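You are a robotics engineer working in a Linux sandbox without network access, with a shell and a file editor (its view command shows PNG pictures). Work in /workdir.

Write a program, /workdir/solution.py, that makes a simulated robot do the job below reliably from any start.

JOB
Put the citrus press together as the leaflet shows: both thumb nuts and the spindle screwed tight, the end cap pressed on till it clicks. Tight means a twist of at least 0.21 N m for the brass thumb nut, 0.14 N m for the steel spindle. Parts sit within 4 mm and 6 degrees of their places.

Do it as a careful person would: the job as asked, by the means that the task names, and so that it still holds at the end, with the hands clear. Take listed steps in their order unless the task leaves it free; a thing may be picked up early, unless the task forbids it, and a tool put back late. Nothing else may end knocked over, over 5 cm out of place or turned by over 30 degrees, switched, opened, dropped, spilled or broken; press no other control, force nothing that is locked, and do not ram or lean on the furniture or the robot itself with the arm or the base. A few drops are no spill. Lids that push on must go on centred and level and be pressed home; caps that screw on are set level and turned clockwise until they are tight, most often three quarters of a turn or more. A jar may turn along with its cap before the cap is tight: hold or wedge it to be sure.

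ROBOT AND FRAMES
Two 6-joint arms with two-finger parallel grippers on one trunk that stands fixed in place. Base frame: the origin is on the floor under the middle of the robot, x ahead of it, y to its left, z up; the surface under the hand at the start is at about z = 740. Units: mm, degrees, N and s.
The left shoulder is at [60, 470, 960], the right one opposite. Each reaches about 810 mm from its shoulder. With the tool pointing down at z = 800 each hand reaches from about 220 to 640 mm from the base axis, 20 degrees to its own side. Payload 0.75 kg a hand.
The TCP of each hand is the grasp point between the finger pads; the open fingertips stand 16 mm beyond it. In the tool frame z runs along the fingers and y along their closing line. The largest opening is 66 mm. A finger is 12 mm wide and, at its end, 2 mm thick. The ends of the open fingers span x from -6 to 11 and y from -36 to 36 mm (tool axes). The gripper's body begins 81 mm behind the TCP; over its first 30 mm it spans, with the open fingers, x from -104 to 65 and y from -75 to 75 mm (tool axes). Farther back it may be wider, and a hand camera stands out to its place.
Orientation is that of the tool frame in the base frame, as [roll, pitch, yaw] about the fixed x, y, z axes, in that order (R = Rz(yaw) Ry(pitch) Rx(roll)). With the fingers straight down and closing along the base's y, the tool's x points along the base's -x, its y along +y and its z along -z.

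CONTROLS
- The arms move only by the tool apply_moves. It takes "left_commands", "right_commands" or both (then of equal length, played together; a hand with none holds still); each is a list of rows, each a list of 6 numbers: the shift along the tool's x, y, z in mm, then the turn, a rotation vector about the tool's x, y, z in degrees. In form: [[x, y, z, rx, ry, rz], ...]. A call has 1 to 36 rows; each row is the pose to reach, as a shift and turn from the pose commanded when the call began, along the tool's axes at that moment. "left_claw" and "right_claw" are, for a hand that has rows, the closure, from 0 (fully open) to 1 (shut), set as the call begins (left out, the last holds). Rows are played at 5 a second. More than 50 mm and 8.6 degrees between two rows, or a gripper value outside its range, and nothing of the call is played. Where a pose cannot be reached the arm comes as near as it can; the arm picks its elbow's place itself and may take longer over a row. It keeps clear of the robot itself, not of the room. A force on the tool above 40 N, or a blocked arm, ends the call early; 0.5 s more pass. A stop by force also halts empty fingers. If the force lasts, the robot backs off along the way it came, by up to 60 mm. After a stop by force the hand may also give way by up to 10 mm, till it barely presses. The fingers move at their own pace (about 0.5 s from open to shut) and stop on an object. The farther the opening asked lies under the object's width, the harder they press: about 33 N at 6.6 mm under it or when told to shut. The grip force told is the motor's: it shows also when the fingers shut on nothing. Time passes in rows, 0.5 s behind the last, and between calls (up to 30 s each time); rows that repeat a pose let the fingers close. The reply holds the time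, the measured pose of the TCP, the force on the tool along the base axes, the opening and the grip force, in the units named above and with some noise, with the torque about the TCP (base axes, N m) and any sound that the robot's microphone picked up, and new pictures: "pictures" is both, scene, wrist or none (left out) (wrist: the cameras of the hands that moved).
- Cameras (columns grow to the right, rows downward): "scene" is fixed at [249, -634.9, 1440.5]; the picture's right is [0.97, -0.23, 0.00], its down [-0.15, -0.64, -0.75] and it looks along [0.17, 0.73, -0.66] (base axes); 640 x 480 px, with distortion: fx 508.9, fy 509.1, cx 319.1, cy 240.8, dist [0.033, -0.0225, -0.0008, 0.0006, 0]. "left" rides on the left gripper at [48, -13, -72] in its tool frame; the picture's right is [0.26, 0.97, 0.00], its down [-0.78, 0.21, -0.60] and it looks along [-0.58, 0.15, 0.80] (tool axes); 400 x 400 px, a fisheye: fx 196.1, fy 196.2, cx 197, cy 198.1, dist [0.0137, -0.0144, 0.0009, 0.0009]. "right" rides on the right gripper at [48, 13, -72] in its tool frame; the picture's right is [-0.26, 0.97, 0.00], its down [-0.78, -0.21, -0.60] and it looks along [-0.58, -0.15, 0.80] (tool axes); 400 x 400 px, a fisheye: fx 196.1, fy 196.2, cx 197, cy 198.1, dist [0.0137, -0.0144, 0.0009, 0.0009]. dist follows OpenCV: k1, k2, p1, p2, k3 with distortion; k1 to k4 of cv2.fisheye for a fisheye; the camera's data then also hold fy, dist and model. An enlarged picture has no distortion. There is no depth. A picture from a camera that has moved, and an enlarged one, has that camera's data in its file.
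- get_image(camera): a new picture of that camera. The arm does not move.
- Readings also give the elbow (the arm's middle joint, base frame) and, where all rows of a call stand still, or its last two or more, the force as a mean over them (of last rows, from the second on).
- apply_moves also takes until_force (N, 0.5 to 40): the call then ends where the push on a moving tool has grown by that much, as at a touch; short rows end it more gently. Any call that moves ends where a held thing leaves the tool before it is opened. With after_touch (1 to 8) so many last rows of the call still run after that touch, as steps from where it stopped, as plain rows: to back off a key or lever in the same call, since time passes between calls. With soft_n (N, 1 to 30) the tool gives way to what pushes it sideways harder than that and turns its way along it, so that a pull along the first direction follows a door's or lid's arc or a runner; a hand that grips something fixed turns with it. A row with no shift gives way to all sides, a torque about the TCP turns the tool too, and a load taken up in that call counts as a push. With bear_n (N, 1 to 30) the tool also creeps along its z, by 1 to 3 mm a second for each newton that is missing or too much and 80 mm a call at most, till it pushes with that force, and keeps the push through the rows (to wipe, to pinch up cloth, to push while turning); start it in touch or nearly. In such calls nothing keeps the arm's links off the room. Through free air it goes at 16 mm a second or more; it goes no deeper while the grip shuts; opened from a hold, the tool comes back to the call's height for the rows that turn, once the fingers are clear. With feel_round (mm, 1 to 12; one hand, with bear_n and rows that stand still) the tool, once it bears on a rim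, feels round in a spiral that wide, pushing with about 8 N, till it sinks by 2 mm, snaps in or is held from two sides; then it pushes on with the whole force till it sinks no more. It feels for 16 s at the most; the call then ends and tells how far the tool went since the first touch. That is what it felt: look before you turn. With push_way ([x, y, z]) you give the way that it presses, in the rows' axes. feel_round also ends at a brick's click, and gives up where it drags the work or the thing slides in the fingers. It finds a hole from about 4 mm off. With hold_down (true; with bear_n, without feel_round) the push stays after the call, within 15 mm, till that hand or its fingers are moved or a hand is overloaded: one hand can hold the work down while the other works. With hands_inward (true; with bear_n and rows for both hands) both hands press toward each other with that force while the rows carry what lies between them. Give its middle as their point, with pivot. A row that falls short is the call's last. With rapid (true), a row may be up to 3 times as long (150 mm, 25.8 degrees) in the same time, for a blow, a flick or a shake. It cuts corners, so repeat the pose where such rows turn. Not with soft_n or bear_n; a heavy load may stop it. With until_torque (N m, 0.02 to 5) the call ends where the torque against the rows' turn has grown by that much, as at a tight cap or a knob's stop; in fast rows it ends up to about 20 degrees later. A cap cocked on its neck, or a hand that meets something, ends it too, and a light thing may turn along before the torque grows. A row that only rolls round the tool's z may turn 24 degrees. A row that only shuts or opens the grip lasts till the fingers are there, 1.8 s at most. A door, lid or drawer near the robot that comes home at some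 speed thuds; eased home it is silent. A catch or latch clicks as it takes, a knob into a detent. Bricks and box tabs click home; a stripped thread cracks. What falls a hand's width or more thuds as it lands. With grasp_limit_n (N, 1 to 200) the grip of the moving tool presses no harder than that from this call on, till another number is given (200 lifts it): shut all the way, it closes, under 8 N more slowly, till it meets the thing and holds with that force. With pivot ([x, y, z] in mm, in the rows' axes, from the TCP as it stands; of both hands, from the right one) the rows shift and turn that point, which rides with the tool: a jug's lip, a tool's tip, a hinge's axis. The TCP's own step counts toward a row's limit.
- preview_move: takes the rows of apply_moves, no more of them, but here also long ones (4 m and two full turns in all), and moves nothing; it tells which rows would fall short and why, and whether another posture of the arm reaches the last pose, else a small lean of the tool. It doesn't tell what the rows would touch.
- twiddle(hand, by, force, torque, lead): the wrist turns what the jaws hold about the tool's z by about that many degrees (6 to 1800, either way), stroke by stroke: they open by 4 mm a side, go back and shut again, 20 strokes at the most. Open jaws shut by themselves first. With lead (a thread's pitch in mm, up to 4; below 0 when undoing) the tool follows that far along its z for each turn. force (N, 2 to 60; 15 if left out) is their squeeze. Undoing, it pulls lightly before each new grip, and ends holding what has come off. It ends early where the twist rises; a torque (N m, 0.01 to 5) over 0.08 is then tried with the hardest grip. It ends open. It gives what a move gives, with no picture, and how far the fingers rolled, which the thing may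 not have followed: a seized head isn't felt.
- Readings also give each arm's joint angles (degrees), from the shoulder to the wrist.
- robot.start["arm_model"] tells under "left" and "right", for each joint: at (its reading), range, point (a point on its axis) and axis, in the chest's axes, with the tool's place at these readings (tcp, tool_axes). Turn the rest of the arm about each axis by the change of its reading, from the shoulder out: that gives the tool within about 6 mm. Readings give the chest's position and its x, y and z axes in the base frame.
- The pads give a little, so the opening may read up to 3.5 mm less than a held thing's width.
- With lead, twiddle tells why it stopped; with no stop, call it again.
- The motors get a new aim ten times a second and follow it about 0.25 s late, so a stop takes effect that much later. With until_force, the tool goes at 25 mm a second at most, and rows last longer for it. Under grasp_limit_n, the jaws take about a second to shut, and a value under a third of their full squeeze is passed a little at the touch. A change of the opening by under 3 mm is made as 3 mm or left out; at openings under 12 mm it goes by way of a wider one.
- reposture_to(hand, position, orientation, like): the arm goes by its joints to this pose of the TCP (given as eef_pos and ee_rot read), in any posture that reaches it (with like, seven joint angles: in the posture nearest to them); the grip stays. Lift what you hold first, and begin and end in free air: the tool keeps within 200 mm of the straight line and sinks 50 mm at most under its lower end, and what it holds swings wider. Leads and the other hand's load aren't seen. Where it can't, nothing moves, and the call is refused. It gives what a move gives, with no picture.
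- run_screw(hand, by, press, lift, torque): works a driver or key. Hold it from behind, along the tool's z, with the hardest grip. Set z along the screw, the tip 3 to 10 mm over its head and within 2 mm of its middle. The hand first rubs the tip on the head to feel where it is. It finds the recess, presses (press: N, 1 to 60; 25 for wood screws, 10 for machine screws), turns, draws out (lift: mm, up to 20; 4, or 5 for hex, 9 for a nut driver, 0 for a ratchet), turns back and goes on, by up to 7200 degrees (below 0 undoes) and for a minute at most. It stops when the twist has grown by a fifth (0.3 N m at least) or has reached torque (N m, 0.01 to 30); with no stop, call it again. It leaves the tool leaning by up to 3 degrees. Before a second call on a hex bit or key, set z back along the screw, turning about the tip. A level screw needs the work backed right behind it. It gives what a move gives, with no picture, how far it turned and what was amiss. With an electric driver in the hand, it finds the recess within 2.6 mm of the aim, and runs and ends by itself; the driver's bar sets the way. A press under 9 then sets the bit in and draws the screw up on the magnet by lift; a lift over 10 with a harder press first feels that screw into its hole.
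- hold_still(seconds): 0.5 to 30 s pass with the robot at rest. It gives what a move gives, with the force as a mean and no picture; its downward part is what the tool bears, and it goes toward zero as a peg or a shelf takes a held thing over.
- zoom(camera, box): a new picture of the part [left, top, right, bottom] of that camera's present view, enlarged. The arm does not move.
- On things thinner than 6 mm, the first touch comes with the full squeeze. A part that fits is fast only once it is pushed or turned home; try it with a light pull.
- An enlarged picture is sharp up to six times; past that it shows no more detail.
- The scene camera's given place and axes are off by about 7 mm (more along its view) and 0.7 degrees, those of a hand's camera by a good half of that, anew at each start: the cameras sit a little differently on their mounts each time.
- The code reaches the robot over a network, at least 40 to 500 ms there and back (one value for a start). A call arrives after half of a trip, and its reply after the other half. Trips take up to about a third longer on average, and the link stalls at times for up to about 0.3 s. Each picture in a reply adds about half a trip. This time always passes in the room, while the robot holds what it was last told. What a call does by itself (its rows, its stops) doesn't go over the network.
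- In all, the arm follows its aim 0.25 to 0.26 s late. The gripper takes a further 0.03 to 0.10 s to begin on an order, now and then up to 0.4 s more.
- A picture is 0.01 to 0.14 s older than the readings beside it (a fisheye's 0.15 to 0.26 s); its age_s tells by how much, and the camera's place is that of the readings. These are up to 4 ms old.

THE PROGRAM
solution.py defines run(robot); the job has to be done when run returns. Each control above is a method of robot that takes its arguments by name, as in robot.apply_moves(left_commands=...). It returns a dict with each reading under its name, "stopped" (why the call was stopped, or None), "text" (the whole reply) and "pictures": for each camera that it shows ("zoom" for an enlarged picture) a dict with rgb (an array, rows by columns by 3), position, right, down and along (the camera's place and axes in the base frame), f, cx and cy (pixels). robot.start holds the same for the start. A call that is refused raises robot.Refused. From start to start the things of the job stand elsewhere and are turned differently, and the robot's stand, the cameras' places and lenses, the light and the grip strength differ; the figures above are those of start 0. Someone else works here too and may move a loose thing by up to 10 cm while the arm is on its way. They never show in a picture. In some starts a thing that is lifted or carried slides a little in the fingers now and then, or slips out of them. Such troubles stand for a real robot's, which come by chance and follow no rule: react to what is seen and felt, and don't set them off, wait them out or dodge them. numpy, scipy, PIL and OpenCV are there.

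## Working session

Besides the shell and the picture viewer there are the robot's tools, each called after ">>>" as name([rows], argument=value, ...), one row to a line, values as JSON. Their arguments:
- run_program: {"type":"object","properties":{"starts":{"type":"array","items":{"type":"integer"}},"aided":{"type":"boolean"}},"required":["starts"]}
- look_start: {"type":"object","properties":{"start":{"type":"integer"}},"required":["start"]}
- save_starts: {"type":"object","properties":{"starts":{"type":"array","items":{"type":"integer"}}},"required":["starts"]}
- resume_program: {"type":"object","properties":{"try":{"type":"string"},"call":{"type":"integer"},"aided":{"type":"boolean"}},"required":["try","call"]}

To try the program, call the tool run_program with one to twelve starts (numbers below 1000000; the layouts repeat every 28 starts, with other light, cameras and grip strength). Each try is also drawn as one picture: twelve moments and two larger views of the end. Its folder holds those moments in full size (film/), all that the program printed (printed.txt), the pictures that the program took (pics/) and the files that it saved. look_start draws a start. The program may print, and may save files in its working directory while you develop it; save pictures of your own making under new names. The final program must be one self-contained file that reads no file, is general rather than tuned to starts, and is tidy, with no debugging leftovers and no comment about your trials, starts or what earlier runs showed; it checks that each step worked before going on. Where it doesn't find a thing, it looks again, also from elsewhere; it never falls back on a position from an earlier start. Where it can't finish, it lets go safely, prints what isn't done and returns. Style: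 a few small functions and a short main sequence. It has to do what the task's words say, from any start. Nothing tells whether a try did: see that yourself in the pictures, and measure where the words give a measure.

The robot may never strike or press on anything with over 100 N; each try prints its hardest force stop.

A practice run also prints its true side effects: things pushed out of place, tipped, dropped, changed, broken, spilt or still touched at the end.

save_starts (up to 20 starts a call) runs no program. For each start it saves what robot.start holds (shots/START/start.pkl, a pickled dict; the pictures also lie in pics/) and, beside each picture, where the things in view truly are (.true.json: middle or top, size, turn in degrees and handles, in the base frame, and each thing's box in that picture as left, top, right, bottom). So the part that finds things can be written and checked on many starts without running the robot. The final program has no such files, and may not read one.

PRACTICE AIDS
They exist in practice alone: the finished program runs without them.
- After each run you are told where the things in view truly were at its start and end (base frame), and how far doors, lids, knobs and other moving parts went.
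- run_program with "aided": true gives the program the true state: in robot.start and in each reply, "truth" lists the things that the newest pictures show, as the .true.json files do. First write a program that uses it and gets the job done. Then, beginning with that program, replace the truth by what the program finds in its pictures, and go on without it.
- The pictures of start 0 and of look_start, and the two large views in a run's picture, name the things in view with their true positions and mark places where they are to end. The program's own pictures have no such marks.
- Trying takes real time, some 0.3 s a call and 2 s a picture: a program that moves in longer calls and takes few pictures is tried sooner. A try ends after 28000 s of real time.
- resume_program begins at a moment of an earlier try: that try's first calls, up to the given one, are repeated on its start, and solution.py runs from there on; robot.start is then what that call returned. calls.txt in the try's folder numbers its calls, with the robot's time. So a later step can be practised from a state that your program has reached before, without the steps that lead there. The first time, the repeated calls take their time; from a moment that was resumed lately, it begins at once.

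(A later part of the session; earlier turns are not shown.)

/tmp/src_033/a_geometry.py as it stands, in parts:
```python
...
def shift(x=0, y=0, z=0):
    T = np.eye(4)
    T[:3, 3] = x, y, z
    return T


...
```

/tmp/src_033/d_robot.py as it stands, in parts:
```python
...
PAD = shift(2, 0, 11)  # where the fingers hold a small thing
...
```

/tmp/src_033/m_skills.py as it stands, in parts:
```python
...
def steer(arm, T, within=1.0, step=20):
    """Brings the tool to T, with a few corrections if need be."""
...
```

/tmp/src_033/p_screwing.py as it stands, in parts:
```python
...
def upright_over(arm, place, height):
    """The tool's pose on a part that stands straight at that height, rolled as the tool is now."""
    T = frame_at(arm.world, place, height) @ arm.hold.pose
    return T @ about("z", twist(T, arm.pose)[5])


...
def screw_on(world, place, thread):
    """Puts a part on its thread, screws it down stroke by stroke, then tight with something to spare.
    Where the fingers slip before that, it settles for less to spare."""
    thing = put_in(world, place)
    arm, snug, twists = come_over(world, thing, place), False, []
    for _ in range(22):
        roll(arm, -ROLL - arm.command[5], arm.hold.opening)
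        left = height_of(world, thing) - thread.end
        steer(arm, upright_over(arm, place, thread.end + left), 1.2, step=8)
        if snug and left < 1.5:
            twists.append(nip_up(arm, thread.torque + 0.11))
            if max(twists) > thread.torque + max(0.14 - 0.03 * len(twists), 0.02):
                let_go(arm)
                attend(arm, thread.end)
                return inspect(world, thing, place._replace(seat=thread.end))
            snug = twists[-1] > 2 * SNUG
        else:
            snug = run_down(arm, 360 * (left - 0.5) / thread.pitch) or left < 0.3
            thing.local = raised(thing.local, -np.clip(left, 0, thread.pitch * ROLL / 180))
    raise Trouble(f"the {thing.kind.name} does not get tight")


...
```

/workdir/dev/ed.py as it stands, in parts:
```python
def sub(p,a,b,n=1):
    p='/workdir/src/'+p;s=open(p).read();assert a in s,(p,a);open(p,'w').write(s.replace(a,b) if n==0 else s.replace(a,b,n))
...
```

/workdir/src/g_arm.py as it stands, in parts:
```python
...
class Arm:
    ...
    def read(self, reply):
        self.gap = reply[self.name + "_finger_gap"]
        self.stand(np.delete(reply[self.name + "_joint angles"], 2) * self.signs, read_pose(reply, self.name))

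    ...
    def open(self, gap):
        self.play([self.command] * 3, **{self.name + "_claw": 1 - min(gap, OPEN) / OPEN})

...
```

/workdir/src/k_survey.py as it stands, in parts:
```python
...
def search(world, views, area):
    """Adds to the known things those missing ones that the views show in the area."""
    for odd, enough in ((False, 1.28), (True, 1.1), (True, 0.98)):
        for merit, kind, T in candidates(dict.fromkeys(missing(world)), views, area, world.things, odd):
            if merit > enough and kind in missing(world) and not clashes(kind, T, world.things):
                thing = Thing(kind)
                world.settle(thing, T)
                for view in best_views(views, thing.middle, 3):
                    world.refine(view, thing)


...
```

```bash
cd /workdir; nproc; free -g | head -2; cat sm.py; grep -h -E "PRINT|HEARD.*(thud|knock|fall)" runs/03[23]_*/dbg.txt | cut -c1-170 | head -70
```

```text
2
               total        used        free      shared  buff/cache   available
Mem:               3           0           3           0           0           3
import sys,re,glob
for d in sorted(sum((glob.glob(f'/workdir/runs/{a}*') for a in sys.argv[1:]),[])):
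    out=[];L=open(d+'/dbg.txt').read().split('\n')
    for l in L:
        m=re.match(r' *([\d.]+) #(\d+) +(.*)',l)
        if not m:
            if re.match(r'\w*Error|.*Trouble:',l): out.append('\n  !! '+l[:200])
            continue
        t,n,s=m.groups()
        if s.startswith('PRINT'): out.append(f'\n  {t} #{n} '+s[6:230].replace("'",'')+'\n  ')
        elif s.startswith('PICK'): w=s.split(' [')[0].split();out.append(f"{w[-2][:5]}:{w[-1][0]}{re.search(r'tilt (\d+)',s)[1]}")
        elif s.startswith('DONE'): out.append('OK')
        elif s.startswith('TOWED'): out.append('towed'+re.sub(r'\.\d*|\s+(?=\])','',s[5:]).replace('  ',' '))
        elif s.startswith('HEARD'): out.append(f'({s[6:]}#{n})')
        elif 'STOPPED' in s: out.append(f'(STOP#{n})')
        elif s.startswith('NIP'): out.append('n'+s[6:])
        elif s.startswith('LOOKS_SEATED'): out.append('('+s[6:18].lower()+')')
        elif s.startswith('WIGGLE'): out.append('~')
        elif 'MISSING' in s and not s.endswith('[]'): out.append('MISSING'+s.split('MISSING')[1])
        elif s.startswith('real'): out.append(f'| {t} s, '+s)
    print('==',d.split('/')[-1],' '.join(out))
 171.7 #135 PRINT Trouble: the bracket is not where it was ['bring_base_near', 'set_down', 'pick', 'approach', 'confirm']
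 425.8 #340 PRINT Trouble: the left arm went another way ['tow', 'approach', 'travel', 'follow', 'follow']
2638.4 #1786 PRINT The press is put together. 
 668.0 #370 PRINT Trouble: the sleeve was not found ['put_in', 'fetch']
1469.6 #808 PRINT Trouble: the spring does not sit in its place ['put_in', 'release', 'inspect']
1920.0 #1080 PRINT Trouble: stopped in row 3 (left hand): the held thing left the tool; the commanded pose is now the measured one ['screw_on', 'nip_up', 'roll']
2089.2 #1203 PRINT Trouble: stopped in row 3 (left hand): the held thing left the tool; the commanded pose is now the measured one ['screw_on', 'nip_up', 'roll']
2236.9 #1312 PRINT Trouble: stopped in row 3 (left hand): the held thing left the tool; the commanded pose is now the measured one ['screw_on', 'nip_up', 'roll']
2759.6 #1624 PRINT Trouble: stopped in row 3 (left hand): the held thing left the tool; the commanded pose is now the measured one ['screw_on', 'nip_up', 'roll']
2919.1 #1737 PRINT Trouble: stopped in row 3 (left hand): the held thing left the tool; the commanded pose is now the measured one ['screw_on', 'nip_up', 'roll']
3107.8 #1863 PRINT Trouble: the fingers shut to 0.0 mm on the spindle ['fetch', 'set_down', 'pick', 'grasp', 'shut']
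3714.8 #2201 PRINT The press is put together. 
 132.3 #107 PRINT Trouble: the handwheel is not where it was ['bring_base_near', 'set_down', 'pick', 'approach', 'confirm']
1821.1 #1212 PRINT The press is put together. 
 136.5 #107 PRINT Trouble: the end cap is not where it was ['bring_base_near', 'set_down', 'pick', 'approach', 'confirm']
 296.7 #220 HEARD thud, thud
 300.2 #224 PRINT Trouble: the thumb nut is not where it was ['bring_base_near', 'set_down', 'put_down', 'confirm']
1163.8 #819 PRINT Trouble: the spring does not sit in its place ['put_in', 'release', 'inspect']
1280.1 #925 PRINT Trouble: stopped in row 5 (right hand): the force on the tool changed by as much as was asked; the commanded pose now lies on the row's line, as far alo
1406.5 #1040 PRINT Trouble: stopped in row 6 (left hand): the force on the tool changed by as much as was asked; the commanded pose now lies on the row's line, as far alo
1426.8 #1055 HEARD thud
1426.8 #1057 PRINT Trouble: the spring is not where it was ['get_clear', 'put_down', 'confirm']
 895.0 #637 PRINT Trouble: the press plate does not go in ['put_in', 'pass_gate']
 988.3 #733 PRINT Trouble: stopped in row 3 (left hand): the held thing left the tool; the commanded pose is now the measured one ['go', 'go', 'follow', 'follow', 'play']
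1147.0 #888 PRINT Trouble: the press plate does not go in ['put_in', 'pass_gate']
1160.0 #895 PRINT Trouble: stopped in row 5 (left hand): the held thing left the tool; the commanded pose is now the measured one ['go', 'go', 'follow', 'follow', 'play']
1328.6 #1054 HEARD thud
1328.6 #1054 PRINT Trouble: stopped in row 6 (left hand): the held thing left the tool; the commanded pose is now the measured one ['fetch', 'travel', 'follow', 'follow',
2237.2 #1648 PRINT The press is put together. 
 662.5 #393 PRINT Trouble: the drip dish is not where it was ['put_in', 'fetch', 'pick', 'approach', 'confirm']
 820.6 #522 PRINT Trouble: the drip dish does not go in ['put_in', 'pass_gate']
2501.2 #1578 PRINT Trouble: the handwheel does not sit in its place ['put_in', 'release', 'inspect']
2677.9 #1736 PRINT The press is put together. 
2561.2 #1272 PRINT The press is put together. 
 206.5 #132 PRINT Trouble: stopped in row 4 (left hand): the held thing left the tool; the commanded pose is now the measured one ['go', 'go', 'follow', 'follow', 'play']
 382.3 #257 PRINT Trouble: the left arm went another way ['tow', 'approach', 'travel', 'follow', 'follow']
1067.8 #661 PRINT Trouble: stopped in row 1 (right hand): the force on the tool passed its limit at 40 N (the readings are from after the stop); the commanded pose is now
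1340.5 #862 PRINT Trouble: stopped in row 4 (right hand): the held thing left the tool; the commanded pose is now the measured one ['go', 'go', 'follow', 'follow', 'play'
1656.1 #1079 PRINT Trouble: the spring does not sit in its place ['put_in', 'release', 'inspect']
 296.0 #204 PRINT Trouble: the left arm went another way ['approach', 'travel', 'fly', 'follow', 'follow']
 830.5 #549 PRINT Trouble: stopped in row 15 (left hand): the held thing left the tool; the commanded pose is now the measured one ['travel', 'fly', 'follow', 'follow', '
2240.4 #1457 PRINT Trouble: stopped in row 3 (left hand): the held thing left the tool; the commanded pose is now the measured one ['screw_on', 'run_down', 'roll']
2931.8 #1913 PRINT The press is put together. 
1491.0 #913 PRINT Trouble: stopped in row 4 (right hand): the held thing left the tool; the commanded pose is now the measured one ['go', 'go', 'follow', 'follow', 'play'
1789.8 #1115 PRINT Trouble: the left hand stays 5 mm off its aim ['screw_on', 'steer']
1962.4 #1252 PRINT Trouble: the spindle cannot be got to its place ['screw_on', 'put_in', 'fetch', 'next_move']
2067.2 #1347 PRINT Trouble: the spindle cannot be got to its place ['screw_on', 'put_in', 'fetch', 'next_move']
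2169.3 #1440 PRINT Trouble: the spindle cannot be got to its place ['screw_on', 'put_in', 'fetch', 'next_move']
2271.1 #1531 PRINT Trouble: the spindle cannot be got to its place ['screw_on', 'put_in', 'fetch', 'next_move']
2373.7 #1624 PRINT Trouble: the spindle cannot be got to its place ['screw_on', 'put_in', 'fetch', 'next_move']
2476.8 #1718 PRINT Trouble: the spindle cannot be got to its place ['screw_on', 'put_in', 'fetch', 'next_move']
2579.0 #1809 PRINT Trouble: the spindle cannot be got to its place ['screw_on', 'put_in', 'fetch', 'next_move']
2602.2 #1818 PRINT Given up (too many tries). Not done: spindle, handwheel, end cap ['run']
 674.9 #434 PRINT Trouble: the bracket is not where it was ['put_in', 'fetch', 'pick', 'approach', 'confirm']
2546.7 #1595 PRINT The press is put together. 
1902.5 #1023 PRINT Trouble: the bridge is not where it was ['fetch', 'set_down', 'pick', 'approach', 'confirm']
3374.5 #1781 PRINT The press is put together. 
 228.0 #160 PRINT Trouble: stopped in row 5 (left hand): the held thing left the tool; the commanded pose is now the measured one ['go', 'go', 'follow', 'follow', 'play']
 747.3 #405 PRINT Trouble: the handwheel is not where it was ['bring_base_near', 'set_down', 'pick', 'approach', 'confirm']
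1428.6 #853 HEARD thud
1428.6 #853 PRINT Trouble: stopped in row 10 (right hand): the held thing left the tool; the commanded pose is now the measured one ['travel', 'fly', 'follow', 'follow', 
2160.7 #1356 PRINT Trouble: the thumb nut cannot be got to its place ['screw_on', 'put_in', 'fetch', 'next_move']
2259.3 #1449 PRINT Trouble: the thumb nut cannot be got to its place ['screw_on', 'put_in', 'fetch', 'next_move']
2356.8 #1540 PRINT Trouble: the thumb nut cannot be got to its place ['screw_on', 'put_in', 'fetch', 'next_move']
2454.4 #1633 PRINT Trouble: the thumb nut cannot be got to its place ['screw_on', 'put_in', 'fetch', 'next_move']
2552.6 #1727 PRINT Trouble: the thumb nut cannot be got to its place ['screw_on', 'put_in', 'fetch', 'next_move']
2651.4 #1819 PRINT Trouble: the thumb nut cannot be got to its place ['screw_on', 'put_in', 'fetch', 'next_move']
2748.4 #1910 PRINT Trouble: the thumb nut cannot be got to its place ['screw_on', 'put_in', 'fetch', 'next_move']
2769.5 #1918 PRINT Given up (too many tries). Not done: thumb nut, spindle, handwheel, end cap ['run']
 189.1 #130 PRINT Given up (the base was not found). Not done: drip dish, beaker, sleeve, sleeve, bracket, juice cone, pip sieve, reamer, spring, spring, press plate, bri
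```

```bash
cd /workdir; cp -r src /tmp/src_035; python3 - <<'E'
exec(open('dev/ed.py').read())
sub('k_survey.py','''    for odd, enough in ((False, 1.28), (True, 1.1), (True, 0.98)):''','''    for odd, enough in ((world.rounds > 0, 1.28), (True, 1.1), (True, 0.98)):''')
sub('p_screwing.py','''        steer(arm, upright_over(arm, place, thread.end + left), 1.2, step=8)
        if snug and left < 1.5:
''','''        home = snug and left < 1.5
        steer(arm, upright_over(arm, place, thread.end + left) @ shift(-PAD[0, 3] * home), 1.2, step=8)
        if home:
''')
E
./mk.sh dev/trace.py; du -sh runs; rm -rf runs/02[0-9]_*/pics runs/03[0-2]_*/pics; du -sh runs
```

```text
2361 solution.py
6.1G	runs
4.0G	runs
```

>>> run_program(starts=[21,14,20,24,25,26,27,28,29,30,32,33])

```text
start 21: the program ran to its end; ended at 2096 s after 1446 calls; force stops 0; side effects: none; picture: runs/036_start21/film.png
truly, at the start (base frame, mm): press base middle [540.0, 17.0, 857.0], turned -22.0 degrees; black drip dish middle [662.0, 262.0, 747.0], turned 96.0 degrees; juice beaker middle [606.0, 159.0, 770.0], turned 105.0 degrees; wide red bracket middle [511.0, 197.0, 744.0], turned -79.0 degrees; juice cone middle [467.0, -137.0, 755.0], turned -12.0 degrees; brass pip sieve middle [333.0, -171.0, 748.0], turned -102.0 degrees; ribbed reamer middle [315.0, -250.0, 757.0], turned -138.0 degrees; black sleeve middle [292.0, -365.0, 782.0], turned 12.0 degrees; return spring middle [377.0, -355.0, 767.0], turned -179.0 degrees; black sleeve middle [404.0, -139.0, 782.0], turned -2.0 degrees; return spring middle [650.0, -332.0, 767.0], turned 105.0 degrees; domed press plate middle [389.0, 226.0, 751.0], turned -77.0 degrees; narrow red bridge middle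 [291.0, 222.0, 747.0], turned 109.0 degrees; black handwheel middle [357.0, -70.0, 746.0], turned 91.0 degrees; brass thumb nut middle [340.0, 35.0, 747.0], turned -180.0 degrees; brass thumb nut middle [293.0, 100.0, 747.0], turned -92.0 degrees
truly, at the end (base frame, mm): press base middle [369.0, 126.0, 857.0], turned -20.0 degrees; black drip dish middle [369.0, 125.0, 761.0], turned 24.0 degrees; juice beaker middle [370.0, 125.0, 788.0], turned 40.0 degrees; wide red bracket middle [370.0, 125.0, 849.0], turned -20.0 degrees; juice cone middle [369.0, 125.0, 847.0], turned -30.0 degrees; brass pip sieve middle [369.0, 125.0, 863.0], turned -32.0 degrees; ribbed reamer middle [369.0, 126.0, 881.0], turned -83.0 degrees; black sleeve middle [424.0, 106.0, 802.0], turned -53.0 degrees; return spring middle [315.0, 145.0, 880.0], turned -139.0 degrees; black sleeve middle [315.0, 146.0, 802.0], turned 7.0 degrees; return spring middle [424.0, 106.0, 880.0], turned 114.0 degrees; domed press plate middle [370.0, 126.0, 919.0], turned -20.0 degrees; narrow red bridge middle [369.0, 125.0, 954.0], turned 160.0 degrees; black handwheel middle [369.0, 125.0, 983.0], turned 87.0 degrees; brass thumb nut middle [424.0, 106.0, 968.0], turned 123.0 degrees; brass thumb nut middle [315.0, 146.0, 968.0], turned -135.0 degrees

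start 14: the program ran to its end; ended at 3108 s after 2072 calls; force stops 0; side effects: none; picture: runs/036_start14/film.png
truly, at the start (base frame, mm): press base middle [500.0, 97.0, 857.0], turned 178.0 degrees; black drip dish middle [645.0, 324.0, 747.0], turned 90.0 degrees; juice beaker middle [619.0, 241.0, 770.0], turned 57.0 degrees; wide red bracket middle [504.0, 354.0, 744.0], turned 82.0 degrees; juice cone middle [304.0, 10.0, 754.0], turned 119.0 degrees; brass pip sieve middle [317.0, 131.0, 748.0], turned -91.0 degrees; ribbed reamer middle [365.0, -254.0, 757.0], turned 172.0 degrees; black sleeve middle [309.0, -169.0, 782.0], turned -126.0 degrees; return spring middle [352.0, -109.0, 767.0], turned 70.0 degrees; black sleeve middle [660.0, -243.0, 782.0], turned 164.0 degrees; return spring middle [308.0, -234.0, 767.0], turned -63.0 degrees; domed press plate middle [377.0, 331.0, 751.0], turned -95.0 degrees; narrow red bridge middle [296.0, 371.0, 747.0], turned -92.0 degrees; black handwheel middle [358.0, 12.0, 746.0], turned -8.0 degrees; brass thumb nut middle [527.0, -16.0, 747.0], turned 13.0 degrees; brass thumb nut middle [526.0, 202.0, 747.0], turned -61.0 degrees
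truly, at the end (base frame, mm): press base middle [395.0, 136.0, 857.0], turned 171.0 degrees; black drip dish middle [396.0, 135.0, 761.0], turned 29.0 degrees; juice beaker middle [395.0, 134.0, 788.0], turned -49.0 degrees; wide red bracket middle [395.0, 136.0, 849.0], turned 171.0 degrees; juice cone middle [396.0, 134.0, 847.0], turned 173.0 degrees; brass pip sieve middle [396.0, 135.0, 863.0], turned -38.0 degrees; ribbed reamer middle [396.0, 136.0, 881.0], turned -91.0 degrees; black sleeve middle [338.0, 146.0, 802.0], turned -104.0 degrees; return spring middle [338.0, 146.0, 880.0], turned 59.0 degrees; black sleeve middle [453.0, 127.0, 802.0], turned -174.0 degrees; return spring middle [453.0, 127.0, 880.0], turned -73.0 degrees; domed press plate middle [395.0, 136.0, 919.0], turned -9.0 degrees; narrow red bridge middle [395.0, 135.0, 954.0], turned -9.0 degrees; black handwheel middle [396.0, 135.0, 983.0], turned 46.0 degrees; brass thumb nut middle [452.0, 127.0, 968.0], turned 57.0 degrees; brass thumb nut middle [338.0, 145.0, 968.0], turned -166.0 degrees

start 20: the program ran to its end; ended at 2363 s after 1516 calls; force stops 0; side effects: none; picture: runs/036_start20/film.png
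truly, at the start (base frame, mm): press base middle [476.0, -6.0, 857.0], turned -93.0 degrees; black drip dish middle [611.0, 26.0, 747.0], turned 105.0 degrees; juice beaker middle [604.0, 116.0, 770.0], turned 169.0 degrees; wide red bracket middle [488.0, 180.0, 744.0], turned 101.0 degrees; juice cone middle [306.0, -134.0, 754.0], turned -92.0 degrees; brass pip sieve middle [318.0, -182.0, 748.0], turned 165.0 degrees; ribbed reamer middle [338.0, -265.0, 757.0], turned 33.0 degrees; black sleeve middle [645.0, -106.0, 782.0], turned -100.0 degrees; return spring middle [388.0, -56.0, 767.0], turned -66.0 degrees; black sleeve middle [596.0, -113.0, 782.0], turned 177.0 degrees; return spring middle [650.0, -391.0, 767.0], turned 8.0 degrees; domed press plate middle [623.0, 330.0, 751.0], turned -16.0 degrees; narrow red bridge middle [312.0, 243.0, 747.0], turned -99.0 degrees; black handwheel middle [304.0, -43.0, 746.0], turned 50.0 degrees; brass thumb nut middle [393.0, 179.0, 747.0], turned 106.0 degrees; brass thumb nut middle [361.0, 53.0, 747.0], turned 111.0 degrees
truly, at the end (base frame, mm): press base middle [474.0, 200.0, 857.0], turned -91.0 degrees; black drip dish middle [475.0, 199.0, 761.0], turned 115.0 degrees; juice beaker middle [475.0, 199.0, 788.0], turned -103.0 degrees; wide red bracket middle [475.0, 200.0, 849.0], turned -91.0 degrees; juice cone middle [476.0, 199.0, 847.0], turned -4.0 degrees; brass pip sieve middle [475.0, 199.0, 863.0], turned -123.0 degrees; ribbed reamer middle [474.0, 200.0, 881.0], turned -13.0 degrees; black sleeve middle [476.0, 257.0, 802.0], turned -73.0 degrees; return spring middle [473.0, 142.0, 880.0], turned -40.0 degrees; black sleeve middle [473.0, 142.0, 802.0], turned -154.0 degrees;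 return spring middle [476.0, 258.0, 880.0], turned 113.0 degrees; domed press plate middle [474.0, 199.0, 919.0], turned -91.0 degrees; narrow red bridge middle [475.0, 199.0, 954.0], turned -91.0 degrees; black handwheel middle [475.0, 199.0, 983.0], turned 64.0 degrees; brass thumb nut middle [475.0, 258.0, 968.0], turned 105.0 degrees; brass thumb nut middle [473.0, 142.0, 968.0], turned 27.0 degrees

start 24: the program ran to its end; ended at 2662 s after 1623 calls; force stops 0; side effects: none; picture: runs/036_start24/film.png
truly, at the start (base frame, mm): press base middle [495.0, -33.0, 857.0], turned -179.0 degrees; black drip dish middle [490.0, 362.0, 747.0], turned -1.0 degrees; juice beaker middle [657.0, 263.0, 770.0], turned -141.0 degrees; wide red bracket middle [489.0, 234.0, 744.0], turned 89.0 degrees; juice cone middle [304.0, -33.0, 754.0], turned -32.0 degrees; brass pip sieve middle [319.0, -141.0, 748.0], turned -1.0 degrees; ribbed reamer middle [298.0, -314.0, 757.0], turned -101.0 degrees; black sleeve middle [620.0, 139.0, 782.0], turned 64.0 degrees; return spring middle [431.0, 125.0, 767.0], turned -47.0 degrees; black sleeve middle [304.0, -235.0, 782.0], turned -10.0 degrees; return spring middle [354.0, -255.0, 767.0], turned 139.0 degrees; domed press plate middle [394.0, 294.0, 751.0], turned -81.0 degrees; narrow red bridge middle [295.0, 301.0, 747.0], turned -93.0 degrees; black handwheel middle [357.0, 12.0, 746.0], turned 91.0 degrees; brass thumb nut middle [342.0, 157.0, 747.0], turned 168.0 degrees; brass thumb nut middle [564.0, 110.0, 747.0], turned 46.0 degrees
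truly, at the end (base frame, mm): press base middle [368.0, 89.0, 857.0], turned -162.0 degrees; black drip dish middle [369.0, 89.0, 761.0], turned -26.0 degrees; juice beaker middle [369.0, 89.0, 788.0], turned -169.0 degrees; wide red bracket middle [368.0, 89.0, 849.0], turned -162.0 degrees; juice cone middle [369.0, 89.0, 847.0], turned 11.0 degrees; brass pip sieve middle [369.0, 88.0, 863.0], turned 30.0 degrees; ribbed reamer middle [369.0, 89.0, 881.0], turned -130.0 degrees; black sleeve middle [423.0, 107.0, 802.0], turned -24.0 degrees; return spring middle [313.0, 70.0, 880.0], turned -92.0 degrees; black sleeve middle [313.0, 71.0, 802.0], turned -53.0 degrees; return spring middle [423.0, 107.0, 880.0], turned 155.0 degrees; domed press plate middle [368.0, 89.0, 919.0], turned 18.0 degrees; narrow red bridge middle [367.0, 89.0, 954.0], turned 18.0 degrees; black handwheel middle [367.0, 89.0, 983.0], turned 123.0 degrees; brass thumb nut middle [313.0, 71.0, 968.0], turned 176.0 degrees; brass thumb nut middle [423.0, 107.0, 968.0], turned -12.0 degrees

start 25: the program ran to its end; ended at 2855 s after 1843 calls; force stops 0; side effects: none; picture: runs/036_start25/film.png
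truly, at the start (base frame, mm): press base middle [478.0, -35.0, 857.0], turned -94.0 degrees; black drip dish middle [614.0, 312.0, 747.0], turned 149.0 degrees; juice beaker middle [607.0, 163.0, 770.0], turned -168.0 degrees; wide red bracket middle [506.0, 188.0, 744.0], turned -98.0 degrees; juice cone middle [647.0, -312.0, 754.0], turned 24.0 degrees; brass pip sieve middle [344.0, -279.0, 748.0], turned -88.0 degrees; ribbed reamer middle [269.0, -278.0, 757.0], turned 6.0 degrees; black sleeve middle [321.0, -346.0, 782.0], turned -141.0 degrees; return spring middle [342.0, -47.0, 767.0], turned 59.0 degrees; black sleeve middle [417.0, -151.0, 782.0], turned 96.0 degrees; return spring middle [595.0, -119.0, 767.0], turned 79.0 degrees; domed press plate middle [387.0, 269.0, 751.0], turned -88.0 degrees; narrow red bridge middle [319.0, 64.0, 747.0], turned 59.0 degrees; black handwheel middle [333.0, -188.0, 746.0], turned -42.0 degrees; brass thumb nut middle [286.0, 272.0, 747.0], turned -112.0 degrees; brass thumb nut middle [587.0, -38.0, 747.0], turned 46.0 degrees
truly, at the end (base frame, mm): press base middle [358.0, 72.0, 857.0], turned -138.0 degrees; black drip dish middle [359.0, 71.0, 761.0], turned 152.0 degrees; juice beaker middle [359.0, 71.0, 788.0], turned -151.0 degrees; wide red bracket middle [358.0, 71.0, 849.0], turned 42.0 degrees; juice cone middle [358.0, 72.0, 847.0], turned 36.0 degrees; brass pip sieve middle [359.0, 71.0, 863.0], turned 145.0 degrees; ribbed reamer middle [359.0, 71.0, 881.0], turned -12.0 degrees; black sleeve middle [315.0, 33.0, 802.0], turned 23.0 degrees; return spring middle [400.0, 111.0, 880.0], turned 41.0 degrees; black sleeve middle [401.0, 111.0, 802.0], turned 166.0 degrees; return spring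 middle [315.0, 33.0, 880.0], turned 123.0 degrees; domed press plate middle [358.0, 72.0, 919.0], turned -138.0 degrees; narrow red bridge middle [358.0, 72.0, 954.0], turned 42.0 degrees; black handwheel middle [359.0, 72.0, 983.0], turned -76.0 degrees; brass thumb nut middle [401.0, 111.0, 968.0], turned -140.0 degrees; brass thumb nut middle [315.0, 33.0, 968.0], turned 7.0 degrees

start 26: the program ran to its end; ended at 2393 s after 1570 calls; force stops 0; side effects: none; picture: runs/036_start26/film.png
truly, at the start (base frame, mm): press base middle [534.0, -17.0, 857.0], turned -161.0 degrees; black drip dish middle [511.0, 325.0, 747.0], turned -171.0 degrees; juice beaker middle [631.0, 174.0, 770.0], turned -85.0 degrees; wide red bracket middle [515.0, 178.0, 744.0], turned -83.0 degrees; juice cone middle [372.0, -328.0, 755.0], turned 116.0 degrees; brass pip sieve middle [372.0, -57.0, 748.0], turned 107.0 degrees; ribbed reamer middle [303.0, -241.0, 757.0], turned 127.0 degrees; black sleeve middle [668.0, -241.0, 782.0], turned -21.0 degrees; return spring middle [367.0, -122.0, 767.0], turned 163.0 degrees; black sleeve middle [371.0, -222.0, 782.0], turned -121.0 degrees; return spring middle [641.0, -169.0, 767.0], turned -119.0 degrees; domed press plate middle [387.0, 239.0, 751.0], turned -83.0 degrees; narrow red bridge middle [306.0, 231.0, 747.0], turned -88.0 degrees; black handwheel middle [310.0, 51.0, 746.0], turned -19.0 degrees; brass thumb nut middle [271.0, -79.0, 747.0], turned -29.0 degrees; brass thumb nut middle [317.0, -144.0, 747.0], turned 90.0 degrees
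truly, at the end (base frame, mm): press base middle [352.0, 68.0, 857.0], turned -146.0 degrees; black drip dish middle [353.0, 67.0, 761.0], turned -159.0 degrees; juice beaker middle [354.0, 67.0, 788.0], turned -93.0 degrees; wide red bracket middle [353.0, 69.0, 849.0], turned 34.0 degrees; juice cone middle [354.0, 69.0, 847.0], turned 97.0 degrees; brass pip sieve middle [355.0, 70.0, 863.0], turned 171.0 degrees; ribbed reamer middle [355.0, 70.0, 881.0], turned 144.0 degrees; black sleeve middle [401.0, 101.0, 802.0], turned 72.0 degrees; return spring middle [304.0, 36.0, 880.0], turned 136.0 degrees; black sleeve middle [304.0, 36.0, 802.0], turned -119.0 degrees; return spring middle [400.0, 99.0, 880.0], turned -76.0 degrees; domed press plate middle [352.0, 68.0, 919.0], turned 34.0 degrees; narrow red bridge middle [352.0, 67.0, 954.0], turned 34.0 degrees; black handwheel middle [352.0, 68.0, 983.0], turned -33.0 degrees; brass thumb nut middle [304.0, 36.0, 968.0], turned -78.0 degrees; brass thumb nut middle [400.0, 100.0, 968.0], turned 69.0 degrees

start 27: the program ran to its end; ended at 2230 s after 1370 calls; force stops 0; side effects: none; picture: runs/036_start27/film.png
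truly, at the start (base frame, mm): press base middle [490.0, -34.0, 857.0], turned -90.0 degrees; black drip dish middle [627.0, 293.0, 747.0], turned -169.0 degrees; juice beaker middle [622.0, 158.0, 770.0], turned 91.0 degrees; wide red bracket middle [486.0, 187.0, 744.0], turned -95.0 degrees; juice cone middle [351.0, -164.0, 754.0], turned -6.0 degrees; brass pip sieve middle [271.0, -239.0, 748.0], turned -172.0 degrees; ribbed reamer middle [309.0, -340.0, 757.0], turned -48.0 degrees; black sleeve middle [596.0, 47.0, 782.0], turned 154.0 degrees; return spring middle [340.0, -96.0, 767.0], turned -53.0 degrees; black sleeve middle [394.0, -37.0, 782.0], turned 14.0 degrees; return spring middle [597.0, -106.0, 767.0], turned -36.0 degrees; domed press plate middle [396.0, 166.0, 751.0], turned -87.0 degrees; narrow red bridge middle [308.0, 233.0, 747.0], turned -103.0 degrees; black handwheel middle [281.0, 23.0, 746.0], turned -18.0 degrees; brass thumb nut middle [447.0, 321.0, 747.0], turned -126.0 degrees; brass thumb nut middle [395.0, 27.0, 747.0], turned -29.0 degrees
truly, at the end (base frame, mm): press base middle [425.0, 169.0, 857.0], turned -82.0 degrees; black drip dish middle [424.0, 170.0, 761.0], turned -114.0 degrees; juice beaker middle [423.0, 170.0, 788.0], turned 141.0 degrees; wide red bracket middle [425.0, 169.0, 849.0], turned 98.0 degrees; juice cone middle [426.0, 169.0, 847.0], turned 76.0 degrees; brass pip sieve middle [426.0, 170.0, 863.0], turned -91.0 degrees; ribbed reamer middle [425.0, 170.0, 881.0], turned 35.0 degrees; black sleeve middle [433.0, 112.0, 802.0], turned 149.0 degrees; return spring middle [417.0, 226.0, 880.0], turned -44.0 degrees; black sleeve middle [417.0, 226.0, 802.0], turned -10.0 degrees; return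 spring middle [433.0, 112.0, 880.0], turned -13.0 degrees; domed press plate middle [425.0, 170.0, 919.0], turned 98.0 degrees; narrow red bridge middle [426.0, 168.0, 954.0], turned 98.0 degrees; black handwheel middle [425.0, 169.0, 983.0], turned 4.0 degrees; brass thumb nut middle [433.0, 112.0, 968.0], turned -125.0 degrees; brass thumb nut middle [417.0, 226.0, 968.0], turned -45.0 degrees

start 28: the program ran to its end; ended at 3071 s after 1800 calls; force stops 0; side effects: none; picture: runs/036_start28/film.png
truly, at the start (base frame, mm): press base middle [474.0, 55.0, 857.0], turned 87.0 degrees; black drip dish middle [666.0, 385.0, 747.0], turned -69.0 degrees; juice beaker middle [646.0, 293.0, 770.0], turned -106.0 degrees; wide red bracket middle [471.0, 260.0, 744.0], turned 88.0 degrees; juice cone middle [591.0, 131.0, 754.0], turned 58.0 degrees; brass pip sieve middle [345.0, -97.0, 748.0], turned 73.0 degrees; ribbed reamer middle [305.0, -258.0, 757.0], turned -51.0 degrees; black sleeve middle [286.0, -198.0, 782.0], turned 165.0 degrees; return spring middle [327.0, -161.0, 767.0], turned 99.0 degrees; black sleeve middle [606.0, 43.0, 782.0], turned 102.0 degrees; return spring middle [315.0, -34.0, 767.0], turned 41.0 degrees; domed press plate middle [386.0, 337.0, 751.0], turned -90.0 degrees; narrow red bridge middle [313.0, 379.0, 747.0], turned 101.0 degrees; black handwheel middle [346.0, 37.0, 746.0], turned -61.0 degrees; brass thumb nut middle [621.0, 106.0, 747.0], turned 21.0 degrees; brass thumb nut middle [376.0, 173.0, 747.0], turned -86.0 degrees
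truly, at the end (base frame, mm): press base middle [382.0, 86.0, 857.0], turned 32.0 degrees; black drip dish middle [382.0, 85.0, 761.0], turned -99.0 degrees; juice beaker middle [383.0, 86.0, 788.0], turned -165.0 degrees; wide red bracket middle [382.0, 87.0, 849.0], turned 32.0 degrees; juice cone middle [383.0, 87.0, 847.0], turned 45.0 degrees; brass pip sieve middle [382.0, 87.0, 863.0], turned 20.0 degrees; ribbed reamer middle [382.0, 87.0, 881.0], turned 126.0 degrees; black sleeve middle [333.0, 56.0, 802.0], turned 114.0 degrees; return spring middle [333.0, 56.0, 880.0], turned 73.0 degrees; black sleeve middle [432.0, 116.0, 802.0], turned 59.0 degrees; return spring middle [431.0, 117.0, 880.0], turned 2.0 degrees; domed press plate middle [382.0, 86.0, 919.0], turned 32.0 degrees; narrow red bridge middle [382.0, 87.0, 954.0], turned -148.0 degrees; black handwheel middle [487.0, 436.0, 746.0], turned -16.0 degrees; brass thumb nut middle [432.0, 117.0, 968.0], turned -68.0 degrees; brass thumb nut middle [333.0, 56.0, 968.0], turned -136.0 degrees

start 29: the program ran to its end; ended at 2410 s after 1765 calls; force stops 0; side effects: none; picture: runs/036_start29/film.png
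truly, at the start (base frame, mm): press base middle [449.0, 123.0, 857.0], turned -88.0 degrees; black drip dish middle [628.0, 314.0, 747.0], turned -85.0 degrees; juice beaker middle [708.0, 296.0, 770.0], turned 82.0 degrees; wide red bracket middle [539.0, 308.0, 744.0], turned -92.0 degrees; juice cone middle [352.0, -39.0, 754.0], turned -156.0 degrees; brass pip sieve middle [295.0, -163.0, 748.0], turned -110.0 degrees; ribbed reamer middle [314.0, -246.0, 757.0], turned -56.0 degrees; black sleeve middle [642.0, -131.0, 782.0], turned 98.0 degrees; return spring middle [519.0, -287.0, 767.0], turned 11.0 degrees; black sleeve middle [548.0, -28.0, 782.0], turned 60.0 degrees; return spring middle [385.0, -222.0, 767.0], turned 22.0 degrees; domed press plate middle [381.0, 322.0, 751.0], turned -88.0 degrees; narrow red bridge middle [299.0, 342.0, 747.0], turned -78.0 degrees; black handwheel middle [336.0, 193.0, 746.0], turned 79.0 degrees; brass thumb nut middle [357.0, 115.0, 747.0], turned 83.0 degrees; brass thumb nut middle [546.0, 162.0, 747.0], turned 58.0 degrees
truly, at the end (base frame, mm): press base middle [408.0, 118.0, 857.0], turned -112.0 degrees; black drip dish middle [409.0, 117.0, 761.0], turned -127.0 degrees; juice beaker middle [409.0, 117.0, 788.0], turned 59.0 degrees; wide red bracket middle [408.0, 118.0, 849.0], turned 68.0 degrees; juice cone middle [409.0, 117.0, 847.0], turned -179.0 degrees; brass pip sieve middle [409.0, 118.0, 863.0], turned -56.0 degrees; ribbed reamer middle [410.0, 118.0, 881.0], turned -62.0 degrees; black sleeve middle [387.0, 65.0, 802.0], turned 166.0 degrees; return spring middle [387.0, 64.0, 880.0], turned -10.0 degrees; black sleeve middle [430.0, 172.0, 802.0], turned -8.0 degrees; return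 spring middle [430.0, 171.0, 880.0], turned 121.0 degrees; domed press plate middle [407.0, 118.0, 919.0], turned 68.0 degrees; narrow red bridge middle [407.0, 118.0, 954.0], turned -112.0 degrees; black handwheel middle [408.0, 117.0, 983.0], turned 71.0 degrees; brass thumb nut middle [429.0, 172.0, 968.0], turned 64.0 degrees; brass thumb nut middle [386.0, 64.0, 968.0], turned 87.0 degrees

start 30: the program ran to its end; ended at 2617 s after 1729 calls; force stops 0; side effects: none; picture: runs/036_start30/film.png
truly, at the start (base frame, mm): press base middle [533.0, 0.0, 857.0], turned -169.0 degrees; black drip dish middle [728.0, 284.0, 747.0], turned 173.0 degrees; juice beaker middle [652.0, 179.0, 770.0], turned -5.0 degrees; wide red bracket middle [493.0, 217.0, 744.0], turned -80.0 degrees; juice cone middle [376.0, -14.0, 754.0], turned -81.0 degrees; brass pip sieve middle [325.0, -184.0, 748.0], turned 62.0 degrees; ribbed reamer middle [352.0, -364.0, 757.0], turned 63.0 degrees; black sleeve middle [629.0, -230.0, 782.0], turned 5.0 degrees; return spring middle [286.0, -314.0, 767.0], turned -70.0 degrees; black sleeve middle [336.0, -268.0, 782.0], turned -72.0 degrees; return spring middle [391.0, -172.0, 767.0], turned 2.0 degrees; domed press plate middle [388.0, 186.0, 751.0], turned -83.0 degrees; narrow red bridge middle [289.0, 225.0, 747.0], turned -70.0 degrees; black handwheel middle [430.0, -116.0, 746.0], turned 169.0 degrees; brass thumb nut middle [294.0, 7.0, 747.0], turned 26.0 degrees; brass thumb nut middle [287.0, -84.0, 747.0], turned -54.0 degrees
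truly, at the end (base frame, mm): press base middle [424.0, 156.0, 857.0], turned -79.0 degrees; black drip dish middle [425.0, 155.0, 761.0], turned -161.0 degrees; juice beaker middle [426.0, 155.0, 788.0], turned 98.0 degrees; wide red bracket middle [425.0, 155.0, 849.0], turned -79.0 degrees; juice cone middle [425.0, 155.0, 847.0], turned -86.0 degrees; brass pip sieve middle [426.0, 156.0, 863.0], turned 147.0 degrees; ribbed reamer middle [426.0, 156.0, 881.0], turned -167.0 degrees; black sleeve middle [414.0, 212.0, 802.0], turned 13.0 degrees; return spring middle [414.0, 212.0, 880.0], turned -90.0 degrees; black sleeve middle [435.0, 99.0, 802.0], turned -92.0 degrees; return spring middle [436.0, 99.0, 880.0], turned 43.0 degrees; domed press plate middle [425.0, 155.0, 919.0], turned -79.0 degrees; narrow red bridge middle [423.0, 156.0, 954.0], turned -79.0 degrees; black handwheel middle [424.0, 156.0, 983.0], turned 178.0 degrees; brass thumb nut middle [435.0, 99.0, 968.0], turned 41.0 degrees; brass thumb nut middle [413.0, 213.0, 968.0], turned -22.0 degrees

start 32: the program ran to its end; ended at 2927 s after 1991 calls; force stops 0; side effects: none; picture: runs/036_start32/film.png
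truly, at the start (base frame, mm): press base middle [566.0, -73.0, 857.0], turned 9.0 degrees; black drip dish middle [692.0, 280.0, 747.0], turned 47.0 degrees; juice beaker middle [600.0, 151.0, 770.0], turned -92.0 degrees; wide red bracket middle [480.0, 220.0, 744.0], turned -90.0 degrees; juice cone middle [313.0, -208.0, 770.0], turned 54.0 degrees; brass pip sieve middle [292.0, -205.0, 748.0], turned -79.0 degrees; ribbed reamer middle [428.0, -111.0, 757.0], turned 167.0 degrees; black sleeve middle [663.0, -321.0, 782.0], turned 53.0 degrees; return spring middle [546.0, 23.0, 767.0], turned -27.0 degrees; black sleeve middle [639.0, -216.0, 782.0], turned -134.0 degrees; return spring middle [275.0, -378.0, 767.0], turned -138.0 degrees; domed press plate middle [388.0, 236.0, 751.0], turned -101.0 degrees; narrow red bridge middle [294.0, 256.0, 747.0], turned 75.0 degrees; black handwheel middle [354.0, 56.0, 746.0], turned 1.0 degrees; brass thumb nut middle [384.0, -17.0, 747.0], turned -144.0 degrees; brass thumb nut middle [438.0, 94.0, 747.0], turned 83.0 degrees
truly, at the end (base frame, mm): press base middle [439.0, 203.0, 857.0], turned -71.0 degrees; black drip dish middle [440.0, 202.0, 761.0], turned 95.0 degrees; juice beaker middle [441.0, 201.0, 788.0], turned -42.0 degrees; wide red bracket middle [439.0, 202.0, 849.0], turned 109.0 degrees; juice cone middle [441.0, 201.0, 847.0], turned 133.0 degrees; brass pip sieve middle [441.0, 202.0, 863.0], turned 30.0 degrees; ribbed reamer middle [441.0, 202.0, 881.0], turned -114.0 degrees; black sleeve middle [459.0, 148.0, 802.0], turned 87.0 degrees; return spring middle [421.0, 257.0, 880.0], turned 8.0 degrees; black sleeve middle [421.0, 257.0, 802.0], turned -42.0 degrees; return spring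 middle [458.0, 149.0, 880.0], turned -166.0 degrees; domed press plate middle [440.0, 202.0, 919.0], turned -71.0 degrees; narrow red bridge middle [440.0, 202.0, 954.0], turned 109.0 degrees; black handwheel middle [441.0, 202.0, 983.0], turned 35.0 degrees; brass thumb nut middle [458.0, 148.0, 968.0], turned 172.0 degrees; brass thumb nut middle [420.0, 257.0, 968.0], turned 167.0 degrees

start 33: the program ran to its end; ended at 2189 s after 1534 calls; force stops 0; side effects: none; picture: runs/036_start33/film.png
truly, at the start (base frame, mm): press base middle [483.0, -44.0, 857.0], turned -87.0 degrees; black drip dish middle [612.0, 225.0, 747.0], turned -18.0 degrees; juice beaker middle [595.0, -20.0, 770.0], turned 14.0 degrees; wide red bracket middle [522.0, 145.0, 744.0], turned 97.0 degrees; juice cone middle [608.0, -125.0, 754.0], turned -61.0 degrees; brass pip sieve middle [353.0, -89.0, 748.0], turned 94.0 degrees; ribbed reamer middle [289.0, -262.0, 757.0], turned -54.0 degrees; black sleeve middle [358.0, -402.0, 782.0], turned -31.0 degrees; return spring middle [343.0, -322.0, 767.0], turned -109.0 degrees; black sleeve middle [689.0, -133.0, 782.0], turned -149.0 degrees; return spring middle [366.0, -168.0, 767.0], turned 3.0 degrees; domed press plate middle [394.0, 192.0, 751.0], turned -90.0 degrees; narrow red bridge middle [274.0, 137.0, 747.0], turned 93.0 degrees; black handwheel middle [303.0, 0.0, 746.0], turned -68.0 degrees; brass thumb nut middle [647.0, 80.0, 747.0], turned 108.0 degrees; brass thumb nut middle [381.0, 29.0, 747.0], turned 6.0 degrees
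truly, at the end (base frame, mm): press base middle [410.0, 122.0, 857.0], turned -100.0 degrees; black drip dish middle [411.0, 122.0, 761.0], turned 36.0 degrees; juice beaker middle [411.0, 122.0, 788.0], turned 142.0 degrees; wide red bracket middle [411.0, 122.0, 849.0], turned -100.0 degrees; juice cone middle [412.0, 123.0, 847.0], turned 79.0 degrees; brass pip sieve middle [412.0, 122.0, 863.0], turned 113.0 degrees; ribbed reamer middle [412.0, 121.0, 881.0], turned 8.0 degrees; black sleeve middle [421.0, 179.0, 802.0], turned 19.0 degrees; return spring middle [400.0, 66.0, 880.0], turned -30.0 degrees; black sleeve middle [400.0, 66.0, 802.0], turned -84.0 degrees; return spring middle [422.0, 179.0, 880.0], turned 68.0 degrees; domed press plate middle [411.0, 121.0, 919.0], turned -100.0 degrees; narrow red bridge middle [411.0, 123.0, 954.0], turned 80.0 degrees; black handwheel middle [411.0, 122.0, 983.0], turned -34.0 degrees; brass thumb nut middle [400.0, 65.0, 968.0], turned 88.0 degrees; brass thumb nut middle [420.0, 179.0, 968.0], turned -43.0 degrees
```

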